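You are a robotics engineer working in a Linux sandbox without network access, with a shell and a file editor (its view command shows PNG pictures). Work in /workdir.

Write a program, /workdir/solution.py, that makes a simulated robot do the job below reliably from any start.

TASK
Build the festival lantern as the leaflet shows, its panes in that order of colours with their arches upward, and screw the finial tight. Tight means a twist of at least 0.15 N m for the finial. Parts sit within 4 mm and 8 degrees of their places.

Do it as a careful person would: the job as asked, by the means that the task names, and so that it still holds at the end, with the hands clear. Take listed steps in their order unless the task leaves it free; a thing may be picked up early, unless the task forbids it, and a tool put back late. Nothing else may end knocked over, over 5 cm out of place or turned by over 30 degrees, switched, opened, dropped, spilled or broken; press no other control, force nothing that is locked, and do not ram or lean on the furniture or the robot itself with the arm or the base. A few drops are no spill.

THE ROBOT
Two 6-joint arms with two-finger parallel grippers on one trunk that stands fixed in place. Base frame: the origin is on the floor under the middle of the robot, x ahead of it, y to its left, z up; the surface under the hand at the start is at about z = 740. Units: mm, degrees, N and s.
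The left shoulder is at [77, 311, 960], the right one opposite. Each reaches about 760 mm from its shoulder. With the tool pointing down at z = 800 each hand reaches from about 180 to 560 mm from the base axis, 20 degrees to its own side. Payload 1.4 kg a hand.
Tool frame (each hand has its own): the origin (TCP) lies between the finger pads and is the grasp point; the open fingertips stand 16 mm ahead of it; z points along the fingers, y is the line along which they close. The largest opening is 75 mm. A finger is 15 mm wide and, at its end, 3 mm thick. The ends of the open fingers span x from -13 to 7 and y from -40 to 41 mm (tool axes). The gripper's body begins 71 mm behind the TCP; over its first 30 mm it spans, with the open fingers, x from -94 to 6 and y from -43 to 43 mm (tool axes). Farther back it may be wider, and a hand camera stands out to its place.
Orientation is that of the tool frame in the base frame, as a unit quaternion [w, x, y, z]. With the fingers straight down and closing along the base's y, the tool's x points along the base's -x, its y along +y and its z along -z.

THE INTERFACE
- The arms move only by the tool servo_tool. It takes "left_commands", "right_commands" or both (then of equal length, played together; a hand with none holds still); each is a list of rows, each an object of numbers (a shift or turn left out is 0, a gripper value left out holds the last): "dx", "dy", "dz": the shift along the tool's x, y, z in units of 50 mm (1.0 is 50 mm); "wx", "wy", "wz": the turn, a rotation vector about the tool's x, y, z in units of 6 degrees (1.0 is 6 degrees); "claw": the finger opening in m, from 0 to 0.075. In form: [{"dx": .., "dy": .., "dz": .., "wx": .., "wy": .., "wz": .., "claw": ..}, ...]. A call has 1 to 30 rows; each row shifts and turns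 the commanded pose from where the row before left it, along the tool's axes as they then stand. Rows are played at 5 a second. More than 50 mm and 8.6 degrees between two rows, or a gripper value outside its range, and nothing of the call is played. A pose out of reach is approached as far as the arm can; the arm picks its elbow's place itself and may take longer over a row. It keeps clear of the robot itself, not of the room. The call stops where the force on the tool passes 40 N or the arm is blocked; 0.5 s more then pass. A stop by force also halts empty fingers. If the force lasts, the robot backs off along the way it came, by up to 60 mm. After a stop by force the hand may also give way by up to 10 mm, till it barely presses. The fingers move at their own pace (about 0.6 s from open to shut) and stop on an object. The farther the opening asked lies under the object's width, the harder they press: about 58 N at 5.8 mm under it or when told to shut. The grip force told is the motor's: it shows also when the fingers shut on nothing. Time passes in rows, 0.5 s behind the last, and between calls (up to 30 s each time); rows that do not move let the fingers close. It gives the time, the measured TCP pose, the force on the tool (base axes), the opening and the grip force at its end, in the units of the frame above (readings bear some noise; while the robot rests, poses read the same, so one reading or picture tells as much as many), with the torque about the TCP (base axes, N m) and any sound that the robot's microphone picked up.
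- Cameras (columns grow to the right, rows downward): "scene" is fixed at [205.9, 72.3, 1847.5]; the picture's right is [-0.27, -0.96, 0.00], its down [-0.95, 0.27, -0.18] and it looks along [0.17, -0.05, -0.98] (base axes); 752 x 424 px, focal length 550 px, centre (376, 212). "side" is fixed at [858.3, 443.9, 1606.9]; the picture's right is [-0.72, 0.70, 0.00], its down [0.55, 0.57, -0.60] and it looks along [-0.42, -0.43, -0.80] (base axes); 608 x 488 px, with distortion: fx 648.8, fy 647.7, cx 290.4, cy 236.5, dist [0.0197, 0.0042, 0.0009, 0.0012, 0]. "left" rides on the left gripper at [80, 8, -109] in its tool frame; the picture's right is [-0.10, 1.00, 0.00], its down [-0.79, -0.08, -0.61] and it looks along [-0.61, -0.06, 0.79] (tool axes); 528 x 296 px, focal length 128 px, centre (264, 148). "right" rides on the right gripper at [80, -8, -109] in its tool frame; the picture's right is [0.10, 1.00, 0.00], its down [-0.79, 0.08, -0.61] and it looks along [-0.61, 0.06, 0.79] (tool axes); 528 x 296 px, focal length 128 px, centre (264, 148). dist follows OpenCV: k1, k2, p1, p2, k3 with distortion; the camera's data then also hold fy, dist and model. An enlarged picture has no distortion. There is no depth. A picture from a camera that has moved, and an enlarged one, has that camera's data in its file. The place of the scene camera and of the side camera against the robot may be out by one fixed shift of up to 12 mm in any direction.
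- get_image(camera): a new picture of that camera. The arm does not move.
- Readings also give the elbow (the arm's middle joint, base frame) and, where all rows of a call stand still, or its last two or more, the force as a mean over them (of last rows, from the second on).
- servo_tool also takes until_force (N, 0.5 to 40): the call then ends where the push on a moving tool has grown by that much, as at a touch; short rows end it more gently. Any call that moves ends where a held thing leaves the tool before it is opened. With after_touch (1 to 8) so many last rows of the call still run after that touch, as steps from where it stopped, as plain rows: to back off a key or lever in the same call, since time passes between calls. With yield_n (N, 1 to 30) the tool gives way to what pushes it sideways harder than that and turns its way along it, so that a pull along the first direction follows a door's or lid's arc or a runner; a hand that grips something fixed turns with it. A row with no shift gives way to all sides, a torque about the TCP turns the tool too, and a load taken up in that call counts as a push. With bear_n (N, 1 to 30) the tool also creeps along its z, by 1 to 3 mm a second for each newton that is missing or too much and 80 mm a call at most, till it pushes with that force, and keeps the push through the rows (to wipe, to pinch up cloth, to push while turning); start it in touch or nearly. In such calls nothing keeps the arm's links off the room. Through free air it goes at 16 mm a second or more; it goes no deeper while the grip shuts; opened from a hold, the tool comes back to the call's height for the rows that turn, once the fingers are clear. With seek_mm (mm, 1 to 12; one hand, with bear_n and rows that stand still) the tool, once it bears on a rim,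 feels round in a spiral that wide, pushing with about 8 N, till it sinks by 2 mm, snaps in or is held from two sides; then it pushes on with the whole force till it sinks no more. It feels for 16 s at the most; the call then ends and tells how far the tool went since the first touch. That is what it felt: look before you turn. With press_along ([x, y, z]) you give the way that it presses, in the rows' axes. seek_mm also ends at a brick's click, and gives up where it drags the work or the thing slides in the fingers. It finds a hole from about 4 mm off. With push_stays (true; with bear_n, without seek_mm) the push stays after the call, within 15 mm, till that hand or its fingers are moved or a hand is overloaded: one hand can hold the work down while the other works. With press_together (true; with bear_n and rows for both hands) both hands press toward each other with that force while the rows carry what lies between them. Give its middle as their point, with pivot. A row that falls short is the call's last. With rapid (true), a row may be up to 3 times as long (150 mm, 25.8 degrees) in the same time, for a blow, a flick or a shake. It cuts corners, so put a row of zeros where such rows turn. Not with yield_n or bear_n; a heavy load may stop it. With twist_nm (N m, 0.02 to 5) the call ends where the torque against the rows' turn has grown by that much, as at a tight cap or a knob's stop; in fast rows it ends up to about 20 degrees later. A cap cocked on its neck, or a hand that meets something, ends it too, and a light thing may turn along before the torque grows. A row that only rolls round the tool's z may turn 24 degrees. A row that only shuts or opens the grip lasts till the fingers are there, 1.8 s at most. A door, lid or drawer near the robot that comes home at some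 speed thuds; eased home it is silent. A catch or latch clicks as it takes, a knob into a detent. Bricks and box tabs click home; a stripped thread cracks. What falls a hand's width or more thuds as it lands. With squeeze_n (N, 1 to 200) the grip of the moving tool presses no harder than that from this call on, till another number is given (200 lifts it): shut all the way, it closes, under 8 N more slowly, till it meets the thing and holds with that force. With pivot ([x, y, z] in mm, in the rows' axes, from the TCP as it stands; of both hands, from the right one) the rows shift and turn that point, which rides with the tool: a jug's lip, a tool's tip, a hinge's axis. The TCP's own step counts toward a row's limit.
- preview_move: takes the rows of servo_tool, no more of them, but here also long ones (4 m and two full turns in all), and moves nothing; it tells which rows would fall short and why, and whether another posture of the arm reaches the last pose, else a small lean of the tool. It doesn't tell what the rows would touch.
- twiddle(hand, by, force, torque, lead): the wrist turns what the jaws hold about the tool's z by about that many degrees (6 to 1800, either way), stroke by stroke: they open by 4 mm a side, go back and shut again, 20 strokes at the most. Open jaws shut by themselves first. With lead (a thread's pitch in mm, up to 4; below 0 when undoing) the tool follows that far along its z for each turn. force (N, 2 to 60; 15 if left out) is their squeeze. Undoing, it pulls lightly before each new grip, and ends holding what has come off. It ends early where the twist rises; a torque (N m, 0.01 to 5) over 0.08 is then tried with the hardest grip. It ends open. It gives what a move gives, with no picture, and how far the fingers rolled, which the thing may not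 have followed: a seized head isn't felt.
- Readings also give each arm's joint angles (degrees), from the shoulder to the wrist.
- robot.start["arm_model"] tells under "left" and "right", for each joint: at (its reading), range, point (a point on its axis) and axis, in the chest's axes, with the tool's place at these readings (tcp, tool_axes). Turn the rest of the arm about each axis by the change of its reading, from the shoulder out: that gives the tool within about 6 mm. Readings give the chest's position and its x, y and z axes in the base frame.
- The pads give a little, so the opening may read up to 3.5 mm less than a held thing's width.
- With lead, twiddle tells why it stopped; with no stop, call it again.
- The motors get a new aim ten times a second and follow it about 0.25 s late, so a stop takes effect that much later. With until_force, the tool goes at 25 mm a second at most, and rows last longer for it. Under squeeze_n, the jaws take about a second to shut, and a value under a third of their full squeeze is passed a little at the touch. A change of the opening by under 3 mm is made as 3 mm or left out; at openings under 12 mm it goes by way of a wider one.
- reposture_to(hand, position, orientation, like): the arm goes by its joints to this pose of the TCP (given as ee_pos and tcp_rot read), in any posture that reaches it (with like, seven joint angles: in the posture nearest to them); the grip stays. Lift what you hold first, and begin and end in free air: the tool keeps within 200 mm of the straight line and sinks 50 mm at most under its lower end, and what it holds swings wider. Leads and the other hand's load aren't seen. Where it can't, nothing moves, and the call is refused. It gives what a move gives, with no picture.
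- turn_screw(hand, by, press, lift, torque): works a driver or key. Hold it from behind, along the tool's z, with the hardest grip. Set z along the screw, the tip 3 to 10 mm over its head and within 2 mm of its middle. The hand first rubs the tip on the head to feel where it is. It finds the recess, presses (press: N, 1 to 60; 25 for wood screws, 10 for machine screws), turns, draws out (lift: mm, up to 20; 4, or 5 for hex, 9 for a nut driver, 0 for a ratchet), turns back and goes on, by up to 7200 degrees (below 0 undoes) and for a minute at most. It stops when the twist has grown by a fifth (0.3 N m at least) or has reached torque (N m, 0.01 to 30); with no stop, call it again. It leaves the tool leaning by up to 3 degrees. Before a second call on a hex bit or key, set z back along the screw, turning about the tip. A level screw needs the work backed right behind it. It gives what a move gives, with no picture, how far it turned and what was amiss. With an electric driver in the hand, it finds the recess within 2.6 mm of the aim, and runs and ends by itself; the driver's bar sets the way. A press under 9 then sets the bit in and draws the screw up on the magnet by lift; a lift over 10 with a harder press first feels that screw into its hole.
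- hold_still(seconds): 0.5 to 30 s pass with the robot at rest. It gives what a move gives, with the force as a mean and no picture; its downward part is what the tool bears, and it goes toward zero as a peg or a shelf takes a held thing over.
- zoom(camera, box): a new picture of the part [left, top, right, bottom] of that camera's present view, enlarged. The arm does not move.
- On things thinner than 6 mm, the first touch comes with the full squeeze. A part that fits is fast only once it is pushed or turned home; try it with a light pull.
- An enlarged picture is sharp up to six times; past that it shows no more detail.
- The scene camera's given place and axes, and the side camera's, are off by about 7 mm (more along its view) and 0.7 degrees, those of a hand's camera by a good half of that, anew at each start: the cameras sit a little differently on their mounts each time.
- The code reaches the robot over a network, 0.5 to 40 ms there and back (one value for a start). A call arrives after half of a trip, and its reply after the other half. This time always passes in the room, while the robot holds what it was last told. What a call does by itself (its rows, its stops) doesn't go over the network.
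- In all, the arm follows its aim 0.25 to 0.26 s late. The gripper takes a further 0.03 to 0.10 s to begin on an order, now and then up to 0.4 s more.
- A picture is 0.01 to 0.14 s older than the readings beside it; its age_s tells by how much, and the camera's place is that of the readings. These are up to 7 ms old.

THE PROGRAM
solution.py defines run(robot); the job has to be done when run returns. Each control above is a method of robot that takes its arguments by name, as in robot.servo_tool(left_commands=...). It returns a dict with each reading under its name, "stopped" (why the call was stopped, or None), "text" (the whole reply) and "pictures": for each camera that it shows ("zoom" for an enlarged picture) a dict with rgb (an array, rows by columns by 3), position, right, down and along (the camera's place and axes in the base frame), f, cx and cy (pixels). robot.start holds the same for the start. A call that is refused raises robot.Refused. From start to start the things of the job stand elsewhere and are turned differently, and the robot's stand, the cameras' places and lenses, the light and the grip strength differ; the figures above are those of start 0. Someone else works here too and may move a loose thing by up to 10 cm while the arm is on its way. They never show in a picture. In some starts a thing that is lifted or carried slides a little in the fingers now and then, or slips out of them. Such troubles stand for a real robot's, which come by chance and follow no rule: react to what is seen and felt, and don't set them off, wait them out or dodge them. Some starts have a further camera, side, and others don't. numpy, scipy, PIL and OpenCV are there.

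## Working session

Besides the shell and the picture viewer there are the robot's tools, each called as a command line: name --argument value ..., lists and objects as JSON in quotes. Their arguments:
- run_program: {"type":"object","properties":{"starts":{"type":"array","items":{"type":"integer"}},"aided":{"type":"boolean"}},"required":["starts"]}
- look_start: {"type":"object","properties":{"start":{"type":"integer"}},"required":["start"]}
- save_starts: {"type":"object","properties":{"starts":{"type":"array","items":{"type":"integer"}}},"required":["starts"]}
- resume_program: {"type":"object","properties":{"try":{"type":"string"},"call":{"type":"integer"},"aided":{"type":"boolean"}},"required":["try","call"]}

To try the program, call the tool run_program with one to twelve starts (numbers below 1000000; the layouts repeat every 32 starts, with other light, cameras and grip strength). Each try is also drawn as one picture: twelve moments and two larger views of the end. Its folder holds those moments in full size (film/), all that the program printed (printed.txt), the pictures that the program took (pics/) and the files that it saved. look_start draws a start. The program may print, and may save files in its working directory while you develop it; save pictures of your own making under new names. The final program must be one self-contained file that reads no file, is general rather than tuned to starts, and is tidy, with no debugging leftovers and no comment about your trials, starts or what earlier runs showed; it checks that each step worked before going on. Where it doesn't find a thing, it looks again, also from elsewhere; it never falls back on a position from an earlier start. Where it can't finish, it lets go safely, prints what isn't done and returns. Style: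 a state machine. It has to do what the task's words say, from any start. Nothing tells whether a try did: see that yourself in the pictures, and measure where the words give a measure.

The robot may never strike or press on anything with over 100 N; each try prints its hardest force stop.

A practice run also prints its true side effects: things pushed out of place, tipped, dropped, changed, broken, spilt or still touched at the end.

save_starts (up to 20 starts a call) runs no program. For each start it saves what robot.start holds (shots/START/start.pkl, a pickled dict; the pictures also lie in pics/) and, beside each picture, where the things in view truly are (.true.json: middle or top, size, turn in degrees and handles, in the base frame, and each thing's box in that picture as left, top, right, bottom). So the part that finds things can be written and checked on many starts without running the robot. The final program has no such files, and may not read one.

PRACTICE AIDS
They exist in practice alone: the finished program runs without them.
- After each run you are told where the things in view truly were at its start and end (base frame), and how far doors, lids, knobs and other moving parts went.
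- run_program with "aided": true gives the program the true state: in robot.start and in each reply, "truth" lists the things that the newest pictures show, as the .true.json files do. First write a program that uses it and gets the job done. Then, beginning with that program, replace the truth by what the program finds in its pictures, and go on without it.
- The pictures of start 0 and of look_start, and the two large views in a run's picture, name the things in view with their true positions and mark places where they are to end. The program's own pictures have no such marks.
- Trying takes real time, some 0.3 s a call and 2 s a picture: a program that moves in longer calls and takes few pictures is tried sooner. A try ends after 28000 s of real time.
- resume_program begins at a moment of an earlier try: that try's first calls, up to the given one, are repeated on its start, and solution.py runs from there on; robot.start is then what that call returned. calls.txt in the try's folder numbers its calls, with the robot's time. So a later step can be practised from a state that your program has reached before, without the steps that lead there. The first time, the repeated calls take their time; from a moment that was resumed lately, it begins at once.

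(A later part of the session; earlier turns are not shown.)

```bash
cd /workdir && cat build.sh && wc -l src/*
```

```text
#!/bin/bash
# build.sh [extra files | checkpoint.pkl]: dev build ; build.sh final : final build
cd /workdir
if [ "$1" = final ]; then cat $(ls src/*.py | LC_ALL=C sort) > solution.py; else
cat $(ls src/*.py | LC_ALL=C sort) devlog.py > solution.py
for f in "$@"; do case $f in *.pkl) echo "_CK = '$(base64 -w0 $f)'" >> solution.py;; *) cat $f >> solution.py;; esac; done
fi
python3 -m py_compile solution.py && wc -l solution.py
    20 src/a_head.py
    96 src/b2_colours.py
   103 src/b_geom.py
   154 src/c_solids.py
   188 src/d_vision.py
    84 src/e_kit.py
    56 src/f_linkage.py
   257 src/g_find.py
   235 src/h_arm.py
    78 src/i_room.py
   323 src/j_plan.py
   658 src/k_job.py
  2252 total
```

```bash
cd /workdir && cat src/k_job.py
```

```text
# ---------------------------------------------------------------------------- the job

class State(enum.Enum):
    (SURVEY, CHOOSE, PLAN, FETCH, CARRY, FIT, RELEASE, CHECK, THREAD, REACH, REGRIP, RUN_DOWN, TIGHTEN,
     RECOVER, SEARCH, FINISH, GIVE_UP, END) = range(18)


@dataclasses.dataclass(eq=False)
class Step:
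    """What the leaflet asks for at one spot, and the part that sits there."""
    name: str
    spot: Spot
    part: Part = None


def leaflet(room, shoulder):
    """The steps in the leaflet's order. Among pillars and among panes, those farthest from a shoulder come first."""
    def far_first(steps):
        return sorted(steps, key=lambda step: -norm(step.spot.T[:2, 3] - shoulder[:2]))

    base, kit = room.base, {part.name: part for part in room.parts}
    pillars = [Step('pillar', Spot(pose(polar(SOCKET_RADIUS, angle, FLOOR_Z)), 12, 0.2, base)) for angle in range(30, 360, 60)]
    panes = [Step(PANE_COLOURS[angle // 60 % 3], Spot(spun(angle, polar(SLOT_RADIUS, angle, FLOOR_Z)), 12, 0.4, base,
                                                      [[15 * UP, polar(aside, angle, 19)] for aside in (18, -18)]))
             for angle in range(0, 360, 60)]
    return [Step('holder', Spot(pose(FLOOR_Z * UP), 4.4, 0.5, base)),
            Step('candle', Spot(pose(8 * UP), 8, 0.5, kit['holder'])),
            *far_first(pillars), *far_first(panes),
            Step('ring', Spot(pose(106 * UP), 16, 1.5, base)),
            Step('dome', Spot(pose(5 * UP), 7, 1.2, kit['ring'])),
            Step('bead', Spot(pose(68 * UP), 22, 0.4, kit['dome'])),
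            Step('finial', Spot(pose(88.6 * UP), 0, 0.3, kit['dome']))]


class Job:
    LOOSE = ('dome', 'ring', 'candle', 'holder', 'bead', 'finial')
    PATIENCE = 14   # how many setbacks one step may have
    SEATED = 82.5   # the finial's height on the dome when it is down on the bead
    TIGHT = 0.24    # N m: what the leaflet asks for, and a share for the joints' friction
    LIGHT_PUSH, FIRM_PUSH = 6.0, 22.0   # N: they keep the dome from turning along with the finial
    witness = None

    def __init__(self, robot):
        self.robot = robot
        self.arms = [Arm(robot, side) for side in ('left', 'right')]
        self.overhead = Eye(robot, 'scene')
        self.room = self.steps = self.step = self.part = self.arm = self.take = self.put = self.asides = None
        self.setbacks = self.misfits = 0

    def run(self, state=State.SURVEY):
        while state is not State.END:
            try:
                state = getattr(self, state.name.lower())()
            except (Setback, self.robot.Refused, np.linalg.LinAlgError) as setback:
                print(f'Setback: {setback}')
                self.setbacks += 1
                last_resort = {State.GIVE_UP: State.FINISH, State.FINISH: State.END}
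                state = last_resort.get(state, State.RECOVER if self.setbacks <= self.PATIENCE else State.GIVE_UP)

    # looking

    def scene(self, *without):
        return self.room.scene(*without) + [body for arm in self.arms for body in (arm.tool, arm.eye.body)]

    def onlookers(self, arm, point):
        """The arms whose cameras have a near view of a point: this one, and the other if it watches the lantern."""
        return [arm] + [self.witness] * (self.witness not in (None, arm) and norm(point[:2]) < 130)

    def observe(self, arm, focus, radius, parts=None, coarse=False, wobble=1.0):
        """Looks through the hands' cameras, and corrects the poses of the hands and of some parts."""
        parts, base = parts or {}, self.room.base
        doubt, scene, onlookers = arm.doubt(wobble), self.scene(), self.onlookers(arm, focus)
        marks = self.room.fixtures + [part for part in self.room.parts if part.steady and part not in parts]
        views = [arm.eye.look()] + [each.eye.zoom(focus, radius) for each in onlookers]
        pixels = math.sqrt(np.trace(doubt[:3, :3])) + 3 * math.sqrt(np.trace(doubt[3:, 3:]))
        Match(views[:1], scene, {arm.tool: doubt}, [each for each in (24, 16, 10, 6) if each < 3 * pixels] + [4], marks)
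        if coarse:
            Match(views[1:], scene, parts, [20, 14, 9], list(parts), 4.0)
        if Match(views[:1], scene, {base: [1, 1, 0.01, 0.01, 0.01, 1]}, [4], [base]).support()[1] < 0.6:
            Match(views[:1], scene, {base: [15, 15, 0.01, 0.01, 0.01, 8]}, [24, 16, 10, 6, 4], [base])
        free = {arm.tool: doubt, base: [0.5, 0.5, 0.01, 0.01, 0.01, 0.3], **parts}
        free.update({each.tool: [0.2, 0.2, 0.2, 0.04, 0.04, 0.04] for each in onlookers[1:]})
        match = Match(views, scene, free, [7, 5, 4], marks + list(parts))
        arm.learn(arm.tool.T, match.doubt(arm.tool))
        return views, match

    def calibrate(self, arm):
        """Finds where a hand's camera sits, from the fingertips, and gets a first idea of the arm's faults."""
        for place, tilt, swing in (((370, 200, 960), 25, 0), ((400, 130, 930), 35, 25), ((380, 200, 920), 15, -20)):
            self.travel(arm, self.posture(arm, place, tilt, swing), 50)
            if not arm.ready:
                self.observe(arm, arm.tool.T[:3, 3], 100)
                tips = Body('fingertips', arm.tool.solids[2::3], parent=arm.tool)
                view = arm.eye.zoom(carry(arm.tool.T, [-10, 0, 0]), 42)
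                Match([view], self.scene(), {arm.eye.body: [3.5, 3.5, 3.5, 0.35, 0.35, 0.35]},
                      [24, 16, 10, 6, 4], [tips], 3.0)
                arm.forget()
                arm.ready = True
            self.observe(arm, np.zeros(3), 110)

    def sight(self, part, shift):
        """Looks at a resting part that may be off by so much."""
        arm, eye = self.arm, self.arm.eye.body.world[:3, 3]
        if part.steady:
            doubt = part.doubt((0.25, 0.25, 0.1), 0.6, about=np.zeros(3))
        elif not part.perched and abs(part.height_over_ground(part.T)) < 4:
            doubt = part.doubt((shift, shift, 0.25), 0.15 if part.level(2.5) else 2 * shift, 2.5 * shift)
            part.land(eye)
        else:
            doubt = part.doubt((shift, shift, min(shift, 2) / 2), 2 * shift, 2.5 * shift)
        views, match = self.observe(arm, part.centre, part.radius + 22 + 3 * shift, {part: doubt}, shift >= 3)
        if not borne_out(part, match, views[1:], self.scene(part)):
            raise Setback(f'the {part.name} is not where it was')

    def watch(self, wobble=1.0):
        """Looks at the part in the hand, and at what it goes onto. Gives its shift from its seat."""
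        arm, part, bearer, before = self.arm, self.part, self.put.spot.parent, self.part.T
        onlookers = self.onlookers(arm, part.centre)
        parts = {part: part.doubt_in_hand(1.2 * len(onlookers))}
        while isinstance(bearer, Part) and norm(part.world[:3, 3] - self.put.seat[:3, 3]) < 60:
            parts[bearer] = bearer.doubt((0.7, 0.7, 0.1), 0.1)
            bearer = bearer.parent
        _, match = self.observe(arm, part.world[:3, 3], max(40, 0.8 * part.radius + 15), parts, wobble=wobble)
        if not arm.grips(self.put.grip.width):
            raise Setback(f'the {part.name} has left the fingers')
        faint = part.name == 'bead' or (self.put.grip.width < 10 and len(onlookers) == 1)   # white on white, or edge on
        if not faint and (match.support(part)[1] < 0.6 or part.slide_from(before) > 2):
            views, seen = [each.eye.zoom(part.centre, part.radius + 25) for each in onlookers], part.T
            poses = [PADS @ from_step([0, 0, 0, 0, angle, 0]) @ inverse(PADS) @ shifted(before, -down * arm.tool.T[2, :3])
                     for down in (0, 6) for angle in (0, -9, 9, -18, 18, -28, 28, -40, 40)]
            if not find_among(views, part, self.scene(part), [seen] + poses, lambda: part.doubt_in_hand(3)):
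                raise Setback(f'the {part.name} is not to be seen in the hand')
            if part.slide_from(before) > 7:
                raise Setback(f'the {part.name} has slid in the fingers')
        return part.world[:3, 3] - self.put.seat[:3, 3]

    def lift(self):
        """How high the highest point of the held part's foot is over its seat."""
        height = self.watch(2)[2]
        return height + self.part.half_width * norm(np.cross(self.part.world[:3, 2], self.put.seat[:3, 2]))

    def identify(self, part):
        """Works out from near by how a part lies. Tells whether that is about as it was thought to."""
        centre, axis, reach = part.centre, part.T[:3, 2], part.radius + 30
        views, _ = self.observe(self.arm, centre, reach + 15)
        if not find_part(views[1:], part, self.scene(part), centre - reach, centre + reach, expected=True):
            raise Setback(f'the {part.name} is not where it was')
        part.known = True
        return norm(part.centre - centre) < 15 and angle_between(part.T[:3, 2], axis) < 15

    def overview(self):
        """Enlarged pictures of the table from above, with the arms out of the way."""
        for arm in self.arms:
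            self.park(arm)
        self.overhead.look()
        middles = (-40, 230), (-40, -60), (-40, -350), (190, -350), (190, 150), (-40, -560)
        return [self.overhead.zoom((x, y, 20), 215) for x, y in middles]

    def vantages(self):
        """Further sets of pictures of the table, from the hands' cameras in one place after another."""
        for arm, place in itertools.product(self.arms[::-1], ((430, 130, 1020), (450, 400, 1000), (300, 150, 1020))):
            self.employ(arm)
            self.travel(arm, self.posture(arm, place, 15), 75)
            self.observe(arm, np.zeros(3), 110, wobble=3)
            x, y, _ = arm.eye.body.world[:3, 3]
            yield [arm.eye.zoom((x + ahead, y + aside, 0), 130) for ahead in (20, 220) for aside in (-110, 110)]

    def locate(self, part, overview):
        """Searches the whole table for a part."""
        part.known = part.perched = False
        for views in itertools.chain([overview], self.vantages()):
            if find_part(views, part, self.scene(part)):
                return
        raise Setback(f'the {part.name} is not to be seen')

    # moving

    def posture(self, arm, place, tilt, swing=0):
        """The joint angles for a place in the robot's frame (on the arm's own side), with the hand tilted outward."""
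        place = np.multiply(place, [1, arm.outward, 1])
        rotation = turn([0, 0, heading(place - arm.linkage.root) - swing * arm.outward]) @ DOWN @ turn([0, -tilt, 0])
        return arm.linkage.solve(pose(place, rotation)) + arm.faults[:6]

    def partner(self, arm):
        return self.arms[arm is self.arms[0]]

    def travel(self, arm, joints, gap=None):
        way = route(self.room, arm, joints, arm.gap if gap is None else max(gap, arm.gap))
        if arm is self.arm and self.witness and arm.distance(way, self.witness) < ELBOW_ROOM:
            self.park(self.witness)
        arm.follow(way, gap)

    def park(self, arm):
        joints = self.posture(arm, (190, 500, 1000), 0)
        if arm is self.witness:
            self.witness = None
        if np.abs(joints - arm.joints).max() > 6:
            self.travel(arm, joints)

    def employ(self, arm):
        """Makes an arm the one that works."""
        for each in self.arms:
            if not each.ready:
                self.park(self.partner(each))
                self.calibrate(each)
        if arm is not self.arm:
            self.park(self.partner(arm))
            self.arm, self.witness = arm, None

    def post_witness(self):
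        """Brings the other hand's camera to where it sees the work from the side."""
        other = self.partner(self.arm)
        joints = None if self.witness else lookout(self.room, other, self.arm)
        if joints is not None:
            self.travel(other, joints, 75)
            for wobble in (3, 1):
                self.observe(other, np.zeros(3), 110, wobble=wobble)
            self.witness = other

    def bring(self, shift, free=True):
        """Moves the held part to a shift from its seat. The hand turns only where that is worth it."""
        arm, goal = self.arm, shifted(self.put.seat, shift)
        if not free or apart(goal, self.part.world)[1] < 0.8:
            arm.glide(shifted(arm.tool.T, (goal - self.part.world)[:3, 3]), 4, free)
        else:
            arm.glide(goal @ inverse(self.part.T), 4, free)

    def steer(self, shift, within):
        """Brings the held part to a shift from its seat, and corrects it by sight."""
        for _ in range(7):
            self.bring(shift)
            off = self.watch(2) - shift
            if norm(off[:2]) < within and abs(off[2]) < 2:
                break

    def restance(self, stance, spot, grip=None):
        stance = Planner(self.room, self.arms, self.part).stance(stance.arm, grip or stance.grip, spot)
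        if not stance:
            raise Setback(f'the hand has no room for the {self.part.name}')
        return stance

    def source(self, part):
        """The spot that a part is taken from."""
        spot = self.step.spot
        if norm(part.world[:3, 3] - spot.world[:3, 3]) < spot.mouth + 5:
            return Spot(part.world, spot.mouth, ways=spot.ways if spot.slot else None)
        return Spot(part.world, 12 if part.name in PANE_COLOURS + ('pillar',) else 0)

    def holding(self):
        """The grip as it truly is."""
        return dataclasses.replace(self.put.grip, T=inverse(self.part.T))

    def book(self, spot):
        """Notes that the part sits at a spot, and gives the state that follows."""
        part = self.part
        part.T = min(spot.world @ likenesses(part.name), key=lambda T: apart(T, part.T)[1])
        doubt = part.doubt((spot.play, spot.play, 0.1), 0.15, 1, np.zeros(3))
        self.observe(self.arm, part.centre, part.radius + 20, {part: doubt})
        part.steady, part.perched = True, False
        if spot is not self.step.spot:
            return State.PLAN
        part.attach(spot.parent)
        self.step.part = part
        return State.CHOOSE

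    # the states

    def survey(self):
        eye, seen = self.overhead, self.overhead.body.T
        eye.body.T = inverse(find_board(eye.look(), 749)) @ seen
        self.settle_board(seen)
        views = self.overview()
        Match([eye.wide], self.room.scene(), {eye.body: [25, 25, 25, 1.5, 1.5, 1.5]}, [14, 8, 5])
        Match(views, self.room.scene(), {eye.body: [10, 10, 10, 0.6, 0.6, 0.6]}, [6, 4])
        self.settle_board(seen)
        for T in PANE_STANDS:
            panes = [Part(colour, T, True) for colour in PANE_COLOURS]
            self.room.parts.append(max(panes, key=lambda pane: evidence(views[0], pane, self.room.fixtures)[0]))
        loose = [Part(name) for name in self.LOOSE]
        for part in loose:
            if find_part(views, part, self.scene()):
                self.room.parts.append(part)
        for part in loose:
            if part not in self.room.parts:
                self.locate(part, [])
                self.room.parts.append(part)
        self.steps = leaflet(self.room, carry(self.arms[0].foot, self.arms[0].linkage.root))
< truncated lines 290-331 >
...ng the {self.step.name} to its place')
        _, self.take, self.put = best
        self.part.T, self.misfits = guise, 0
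        return State.FETCH

    def fetch(self):
        arm, part, grip = self.take.arm, self.part, self.take.grip
        self.employ(arm)
        near = arm.joints_for(shifted(self.take.tool, self.take.back))
        above = raised(arm, near, 40)
        self.travel(arm, near if above is None else above, self.take.opening)
        if not (part.steady or part.perched or part.known or self.identify(part)):
            return State.PLAN
        self.sight(part, 5 if part.steady else 3)
        take = self.take = self.restance(self.take, self.source(part))
        self.travel(arm, arm.joints_for(shifted(take.tool, take.back)))
        hold = take.likeness @ grip.T
        self.sight(part, 1.5)
        for _ in range(6):
            arm.glide(part.world @ hold)
            self.sight(part, 1)
            off = to_step(inverse(part.world @ hold) @ arm.tool.T)
            if abs(off[1]) < 0.8 and norm(off[:3]) < (1.1 if grip.short else 1.8):
                break
        if grip.scrape:
            arm.glide(shifted(part.world @ hold, -2.5 * UP), 4, False)
        arm.shut(grip.squeeze)
        if not arm.grips(grip.width):
            arm.open(take.opening)
            arm.glide(shifted(arm.tool.T, take.back))
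            raise Setback(f'the fingers have missed the {part.name}')
        nominal = inverse(PADS) @ inverse(hold)
        part.attach(arm.tool)
        slide = to_step(inverse(PADS) @ part.T @ inverse(nominal)) * [1, 0, 1, 0, 1, 0]
        part.T = PADS @ from_step(slide) @ nominal
        arm.load, part.steady, part.perched, part.known = part, False, False, False
        start = arm.tool.T
        for shift in take.way:
            arm.glide(shifted(start, shift), 5, shift is take.way[-1])
        self.watch()
        return State.CARRY

    def carry(self):
        put = self.put = self.restance(self.put, self.put.spot, self.holding())
        self.travel(self.arm, self.arm.joints_for(shifted(put.tool, put.way[-1])))
        if put.spot.parent:
            self.post_witness()
        self.watch()
        return State.FIT

    def fit(self):
        put, mouth = self.put, self.put.spot.mouth
        if put.spot.slot:
            self.steer(put.way[-1], 1.0)
        trial = max(mouth - 4, put.short)
        for _ in range(6):
            aside = next(self.asides) if mouth else 0
            sight = unit((self.part.world - self.arm.eye.body.world)[:3, 3] * [1, 1, 0])
            self.steer(put.way[0] + aside * sight, 0.9 if put.spot.parent or mouth else 3)
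            if not mouth:
                break
            self.bring(trial * UP + aside * sight, False)
            if self.lift() < (trial + mouth) / 2 + 0.4:
                break
        else:
            self.misfits += 1
            raise Setback(f'the {self.part.name} does not go in')
        if not put.short:
            self.bring(-1.8 * UP * (put.seat[2, 3] < 50), False)
            if self.lift() > 2.8:
                self.misfits += 1
                raise Setback(f'the {self.part.name} does not go home')
        return State.RELEASE

    def straighten(self):
        """Stands a seated pillar upright, for one that is let go leaning rocks and may jump from its socket."""
        arm, part = self.arm, self.part
        for _ in range(6):
            seat, held = self.put.seat[:3, 3], carry(part.world, 70 * UP)
            part.attach(None)
            part.T = pose(seat, swing_onto(part.T[:3, 2], held - seat) @ part.T[:3, :3])
            self.observe(arm, part.centre, part.radius + 10, {part: part.doubt((0.25, 0.25, 0.15), 2, 0.1, np.zeros(3))}, wobble=2)
            lean = part.T[:3, 2] * [1, 1, 0]
            part.attach(arm.tool)
            if norm(lean) < math.radians(0.75):
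                break
            arm.glide(shifted(arm.tool.T, -70 * lean - 1.8 * UP), 4, False)

    def sway(self):
        """How far the roof stands off the middle of the base."""
        ring = next(part for part in self.room.parts if part.name == 'ring')
        return (ring.world - self.room.base.world)[:3, 3] * [1, 1, 0]

    def unsway(self):
        """Moves the hand till it no longer holds the roof aside, which makes the pillars lean."""
        for _ in range(5):
            if norm(self.sway()) < 1.8:
                break
            self.arm.glide(shifted(self.arm.tool.T, -self.sway()), 4, False)
            self.watch(2)

    def release(self):
        arm, part, put = self.arm, self.part, self.put
        if part.name == 'finial' and put.spot is self.step.spot:
            return State.THREAD
        if part.name == 'pillar' and put.spot.mouth:
            self.straighten()
        if put.seat[2, 3] > 50:
            self.unsway()
        arm.load = None
        part.attach(None)
        part.T = put.spot.world @ put.likeness
        arm.open(put.opening)
        arm.glide(shifted(arm.tool.T, put.back), 8)
        return State.CHECK

    def check(self):
        part, spot = self.part, self.put.spot
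        if not spot.mouth:
            self.identify(part)
            return State.PLAN
        views, match = self.observe(self.arm, part.centre, part.radius + 20, {part: part.doubt((1, 1, 2), 4)}, wobble=3)
        if not (borne_out(part, match, views[1:], self.scene(part)) and spot.holds(part)):
            raise Setback(f'the {part.name} does not sit in its place')
        return self.book(spot)

    def stroke(self, angles, push=0.0, free=False):
        """Swings the hand through these angles about the lantern's axis, ending with this push."""
        centre = self.room.base.world[:3, 3] * [1, 1, 0] + self.part.world[2, 3] * UP + self.trim
        way = self.arm.joints_for(np.array([spun(angle, centre) @ self.hold for angle in angles]))
        self.arm.follow(list(way), free=free, push=push)
        self.angle = angles[-1]

    def swing(self, goal, push=0.0, free=False):
        self.stroke(np.linspace(self.angle, goal, math.ceil(abs(goal - self.angle) / 6 + 0.01) + 1)[1:], push, free)

    def watch_roof(self):
        """Looks at the finial on its stud, and at how the roof is swayed and twisted. Tells whether the finial shows."""
        finial = self.part
        dome, ring = finial.parent, finial.parent.parent
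        finial.T = pose(finial.T[2, 3] * UP)
        parts = {finial: finial.doubt((0.3, 0.3, 0.8), 0.5), dome: dome.doubt((0.4, 0.4, 0.1), 0.1),
                 ring: ring.doubt((1.2, 1.2, 0.1), 0.1, 2.5)}
        return self.observe(self.arm, finial.world[:3, 3] - 15 * UP, 60, parts, wobble=2)[1].shows(finial)

    def centre_roof(self):
        """Looks, and trims the hand's way so that it does not hold the roof aside."""
        self.watch_roof()
        self.trim = self.trim - 0.6 * self.sway()

    def twist(self):
        """How far the roof is turned against the base."""
        return wrap(heading(self.part.parent.parent.T[:3, 0]), 60)

    def ease(self):
        """Lets the roof come back to the middle and square, takes the push off and opens the fingers."""
        for _ in range(6):
            if self.twist() > -2.5:
                break
            self.swing(self.angle + min(5, -self.twist()), self.arm.push)
            self.centre_roof()
        self.trim = np.zeros(3)
        for _ in range(4):
            self.stroke([self.angle] * math.ceil(self.arm.push / 3 + 1))
            self.centre_roof()
            if norm(self.sway()) < 2.2:
                break
        self.arm.open(STROKE_OPENING)
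        self.trim = np.zeros(3)

    def thread(self):
        """Starts the thread, in the grip that has brought the finial."""
        arm, part, dome = self.arm, self.part, self.put.spot.parent
        self.park(self.partner(arm))
        self.hold = pose(rotation=swing_onto(part.world[:3, 2], UP) @ part.world[:3, :3]) @ inverse(part.T)
        self.angle, self.trim = 0.0, (dome.world - self.room.base.world)[:3, 3] * [1, 1, 0]
        low, high = swing_range(self.room, arm, self.put.seat[:3, 3], self.hold, self.LIGHT_PUSH)
        self.stroke([0, 0], self.LIGHT_PUSH / 2)
        self.swing(np.clip(low + 60, 0, high), self.LIGHT_PUSH / 2)
        self.swing(low, self.LIGHT_PUSH)
        self.stroke([low] * 2)
        if norm(self.watch(2)[:2]) > 2 or angle_between(part.world[:3, 2], UP) > 8:
            self.swing(high)
            raise Setback('the finial has not caught the thread')
        self.unsway()
        arm.load, self.heights, self.dragged = None, [], False
        part.attach(dome)
        arm.open(STROKE_OPENING)
        return State.REACH

    def reach(self):
        """Brings the hand that has the longest stroke to the finial."""
        self.step_back()
        arms = [self.arm, self.partner(self.arm)]
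        arm, self.hold, *self.ends = best_strokes(self.room, arms, self.part.world[:3, 3], self.FIRM_PUSH)
        self.employ(arm)
        self.angle, self.trim = 0.0, np.zeros(3)
        T = pose(self.part.world[:3, 3]) @ self.hold
        self.travel(arm, arm.joints_for(shifted(T, 36 * unit(0.5 * UP - T[:3, 2]))), STROKE_OPENING)
        self.observe(arm, self.part.centre, 60, wobble=3)
        if not self.watch_roof():
            self.part.attach(None)
            raise Setback('the finial is not on its stud')
        arm.glide(pose(self.part.world[:3, 3]) @ self.hold)
        return State.REGRIP

    def step_back(self):
        """Takes the open hand away from the finial."""
        T = self.arm.tool.T
        if norm(T[:3, 3] - self.part.centre) < 30:
            self.arm.glide(shifted(T, 32 * unit(0.5 * UP - T[:3, 2])))

    def regrip(self):
        arm, part = self.arm, self.part
        if len(self.heights) > 50:
            return State.GIVE_UP
        self.swing(self.ends[1], free=True)
        for _ in range(4):
            if not self.watch_roof():
                raise Setback('the finial is not to be seen')
            goal = spun(self.angle, part.world[:3, 3]) @ self.hold
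            if apart(arm.tool.T, goal)[0] < 1.8:
                break
            arm.glide(goal)
        self.heights.append(part.T[2, 3])
        down = self.dragged and np.mean(self.heights[-2:]) < self.SEATED + 1.5
        stalled = len(self.heights) > 7 and np.mean(self.heights[-7:-4]) - np.mean(self.heights[-3:]) < 0.4
        arm.shut(45 if down or stalled else 25)
        if not arm.grips(self.put.grip.width):
            raise Setback('the fingers have missed the finial')
        return State.TIGHTEN if down or stalled else State.RUN_DOWN

    def run_down(self):
        self.stroke([self.angle] * 2, self.LIGHT_PUSH)
        self.swing(self.ends[0], self.LIGHT_PUSH)
        self.centre_roof()
        self.dragged = self.twist() < -2
        self.ease()
        return State.REGRIP

    def tighten(self):
        arm, torques = self.arm, [0.0]
        for push in np.linspace(0, self.FIRM_PUSH, 4)[1:]:
            self.stroke([self.angle] * 3, push)
            self.centre_roof()
        while self.angle > self.ends[0] and min(torques[-2:]) < self.TIGHT:
            self.swing(max(self.angle - (12 if torques[-1] < 0.15 else 6), self.ends[0]), self.FIRM_PUSH)
            self.centre_roof()
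            torques.append(arm.twist_about(self.part.world[:3, 3]) * (self.twist() < -1.5))
        self.ease()
        if min(torques[-2:]) < self.TIGHT:
            return State.REGRIP
        print(f'The finial is tight: {np.mean(torques[-2:]):.2f} N m.')
        self.step_back()
        self.step.part = self.part
        return State.CHOOSE

    def recover(self):
        arm, part = self.arm, self.part
        if not self.steps:
            return State.SURVEY
        if not arm or not part:
            return State.CHOOSE
        self.room.mishaps.append(arm.tool.T)
        if part.name == 'finial' and part.rides_on(self.room.base):
            arm.follow([arm.joints] * 4, free=False)
            arm.open(STROKE_OPENING)
            return State.REACH
        if arm.load and not arm.grips(self.put.grip.width):
            arm.load = None
            part.attach(None)
            near = norm((part.world - self.put.seat)[:2, 3]) < 12
            part.T = self.put.seat if near else part.resting(part.centre, part.T[:3, :3])
        elif arm.load:
            off = part.world[:3, 3] - self.put.seat[:3, 3]
            if norm(off[:2]) < 10 and off[2] < self.put.way[-1][2]:
                start = shifted(arm.tool.T, -off[2] * UP)
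                for shift in self.put.way:
                    arm.glide(shifted(start, shift), 5, False)
            return State.PLAN
        return State.SEARCH

    def search(self):
        """Looks for the part where it last was or where it came from, and then all over the table."""
        arm, part = self.arm, self.part
        part.steady = False
        self.robot.hold_still(seconds=2)
        for last in [part.T] + [self.take.seat] * bool(self.take and self.take.spot.mouth and self.take.seat[2, 2] > 0.9):
            part.T = last
            views, _ = self.observe(arm, part.centre, part.radius + 35)
            poses = [pose(last[:3, 3] + up * UP, turn(polar(lean, angle)) @ last[:3, :3])
                     for up, lean in ((0, 0), (8, 0), (3, 9), (5, 18)) for angle in range(0, 360, 45 if lean else 360)]
            if find_among(views[1:], part, self.scene(part), poses, lambda: part.doubt((3, 3, 1.5), 6)):
                for spot in [self.step.spot] + free_stands(self.room, part):
                    if spot.holds(part):
                        return self.book(spot)
                upright = part.name in PANE_COLOURS + ('pillar',) and part.T[2, 2] > 0.7
                part.perched, part.known = upright or part.height_over_ground(part.T) > 5, False
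                return State.PLAN
        self.locate(part, self.overview())
        return State.PLAN

    def give_up(self):
        """Sets down what the hand holds."""
        arm = self.arm
        if arm and arm.load:
            planner = Planner(self.room, self.arms, self.part)
            put = next(filter(None, (planner.stance(arm, self.holding(), rest) for rest in planner.rests())), None)
            if put:
                self.travel(arm, arm.joints_for(shifted(put.tool, put.way[-1])))
            arm.play([shifted(arm.aim, -10 * k * UP) for k in range(1, 30)], until_force=6)
            arm.load = None
            self.part.attach(None)
        if arm:
            arm.open(min(arm.gap + 14, 75))
            arm.glide(shifted(arm.tool.T, 30 * unit(UP - arm.tool.T[:3, 2])))
        return State.FINISH

    def finish(self):
        missing = [step.name for step in self.steps if step.part is None] if self.steps else ['the whole lantern']
        print('Not done: ' + ', '.join(missing) if missing else 'The lantern is built.')
        for arm in self.arms:
            self.park(arm)
        return State.END


def run(robot):
    Job(robot).run()
```

```bash
cd /workdir && sed -n 286,335p src/k_job.py
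```

```text
            if part not in self.room.parts:
                self.locate(part, [])
                self.room.parts.append(part)
        self.steps = leaflet(self.room, carry(self.arms[0].foot, self.arms[0].linkage.root))
        return State.CHOOSE

    def settle_board(self, seen):
        board = seen @ inverse(self.overhead.body.T)
        board = spun(heading(board[:3, 0]), board[:3, 3])
        self.room = Room(board, find_leaflet(self.overhead.wide))
        self.room.parts = [Part('pillar', T, True) for T in PILLAR_STANDS]
        for arm in self.arms:
            arm.board = board
            arm.locate()

    def choose(self):
        step = next((step for step in self.steps if step.part is None), None)
        if step is not self.step:
            self.step, self.part, self.take, self.setbacks, self.misfits = step, None, None, 0, 0
            self.asides, self.room.mishaps = itertools.cycle((0, 0, 1.2, -1.2, 2.2, -2.2)), []
        return State.PLAN if step else State.FINISH

    def plan(self):
        goal = self.step.spot
        if self.arm and self.arm.load:
            held = dataclasses.replace(self.put, grip=self.holding(), cost=0.0)
            _, _, put = Planner(self.room, self.arms, self.part).next_move([held], goal, self.misfits < 2)
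            if not put:
                raise Setback(f'the {self.part.name} cannot be put anywhere as it is held')
            self.put = put
            return State.CARRY
        used = [step.part for step in self.steps]
        parts = sorted((part for part in self.room.parts if part.name == self.step.name and part not in used),
                       key=lambda part: part.steady * (1000 + part.T[0, 3] + 0.1 * part.T[1, 3]))
        best = (np.inf, None, None)
        for k, part in enumerate(parts):
            if best[1] and (k > 1 or not self.part.steady):
                break
            for part.T in part.guises():
                planner = Planner(self.room, self.arms, part)
                move = planner.next_move(planner.holds(self.source(part)), goal)
                if move[0] < best[0] - 1:
                    best, self.part, guise = move, part, part.T
        if not best[1]:
            self.part = parts[0]
            raise Setback(f'no hand can bring the {self.step.name} to its place')
        _, self.take, self.put = best
        self.part.T, self.misfits = guise, 0
        return State.FETCH
```

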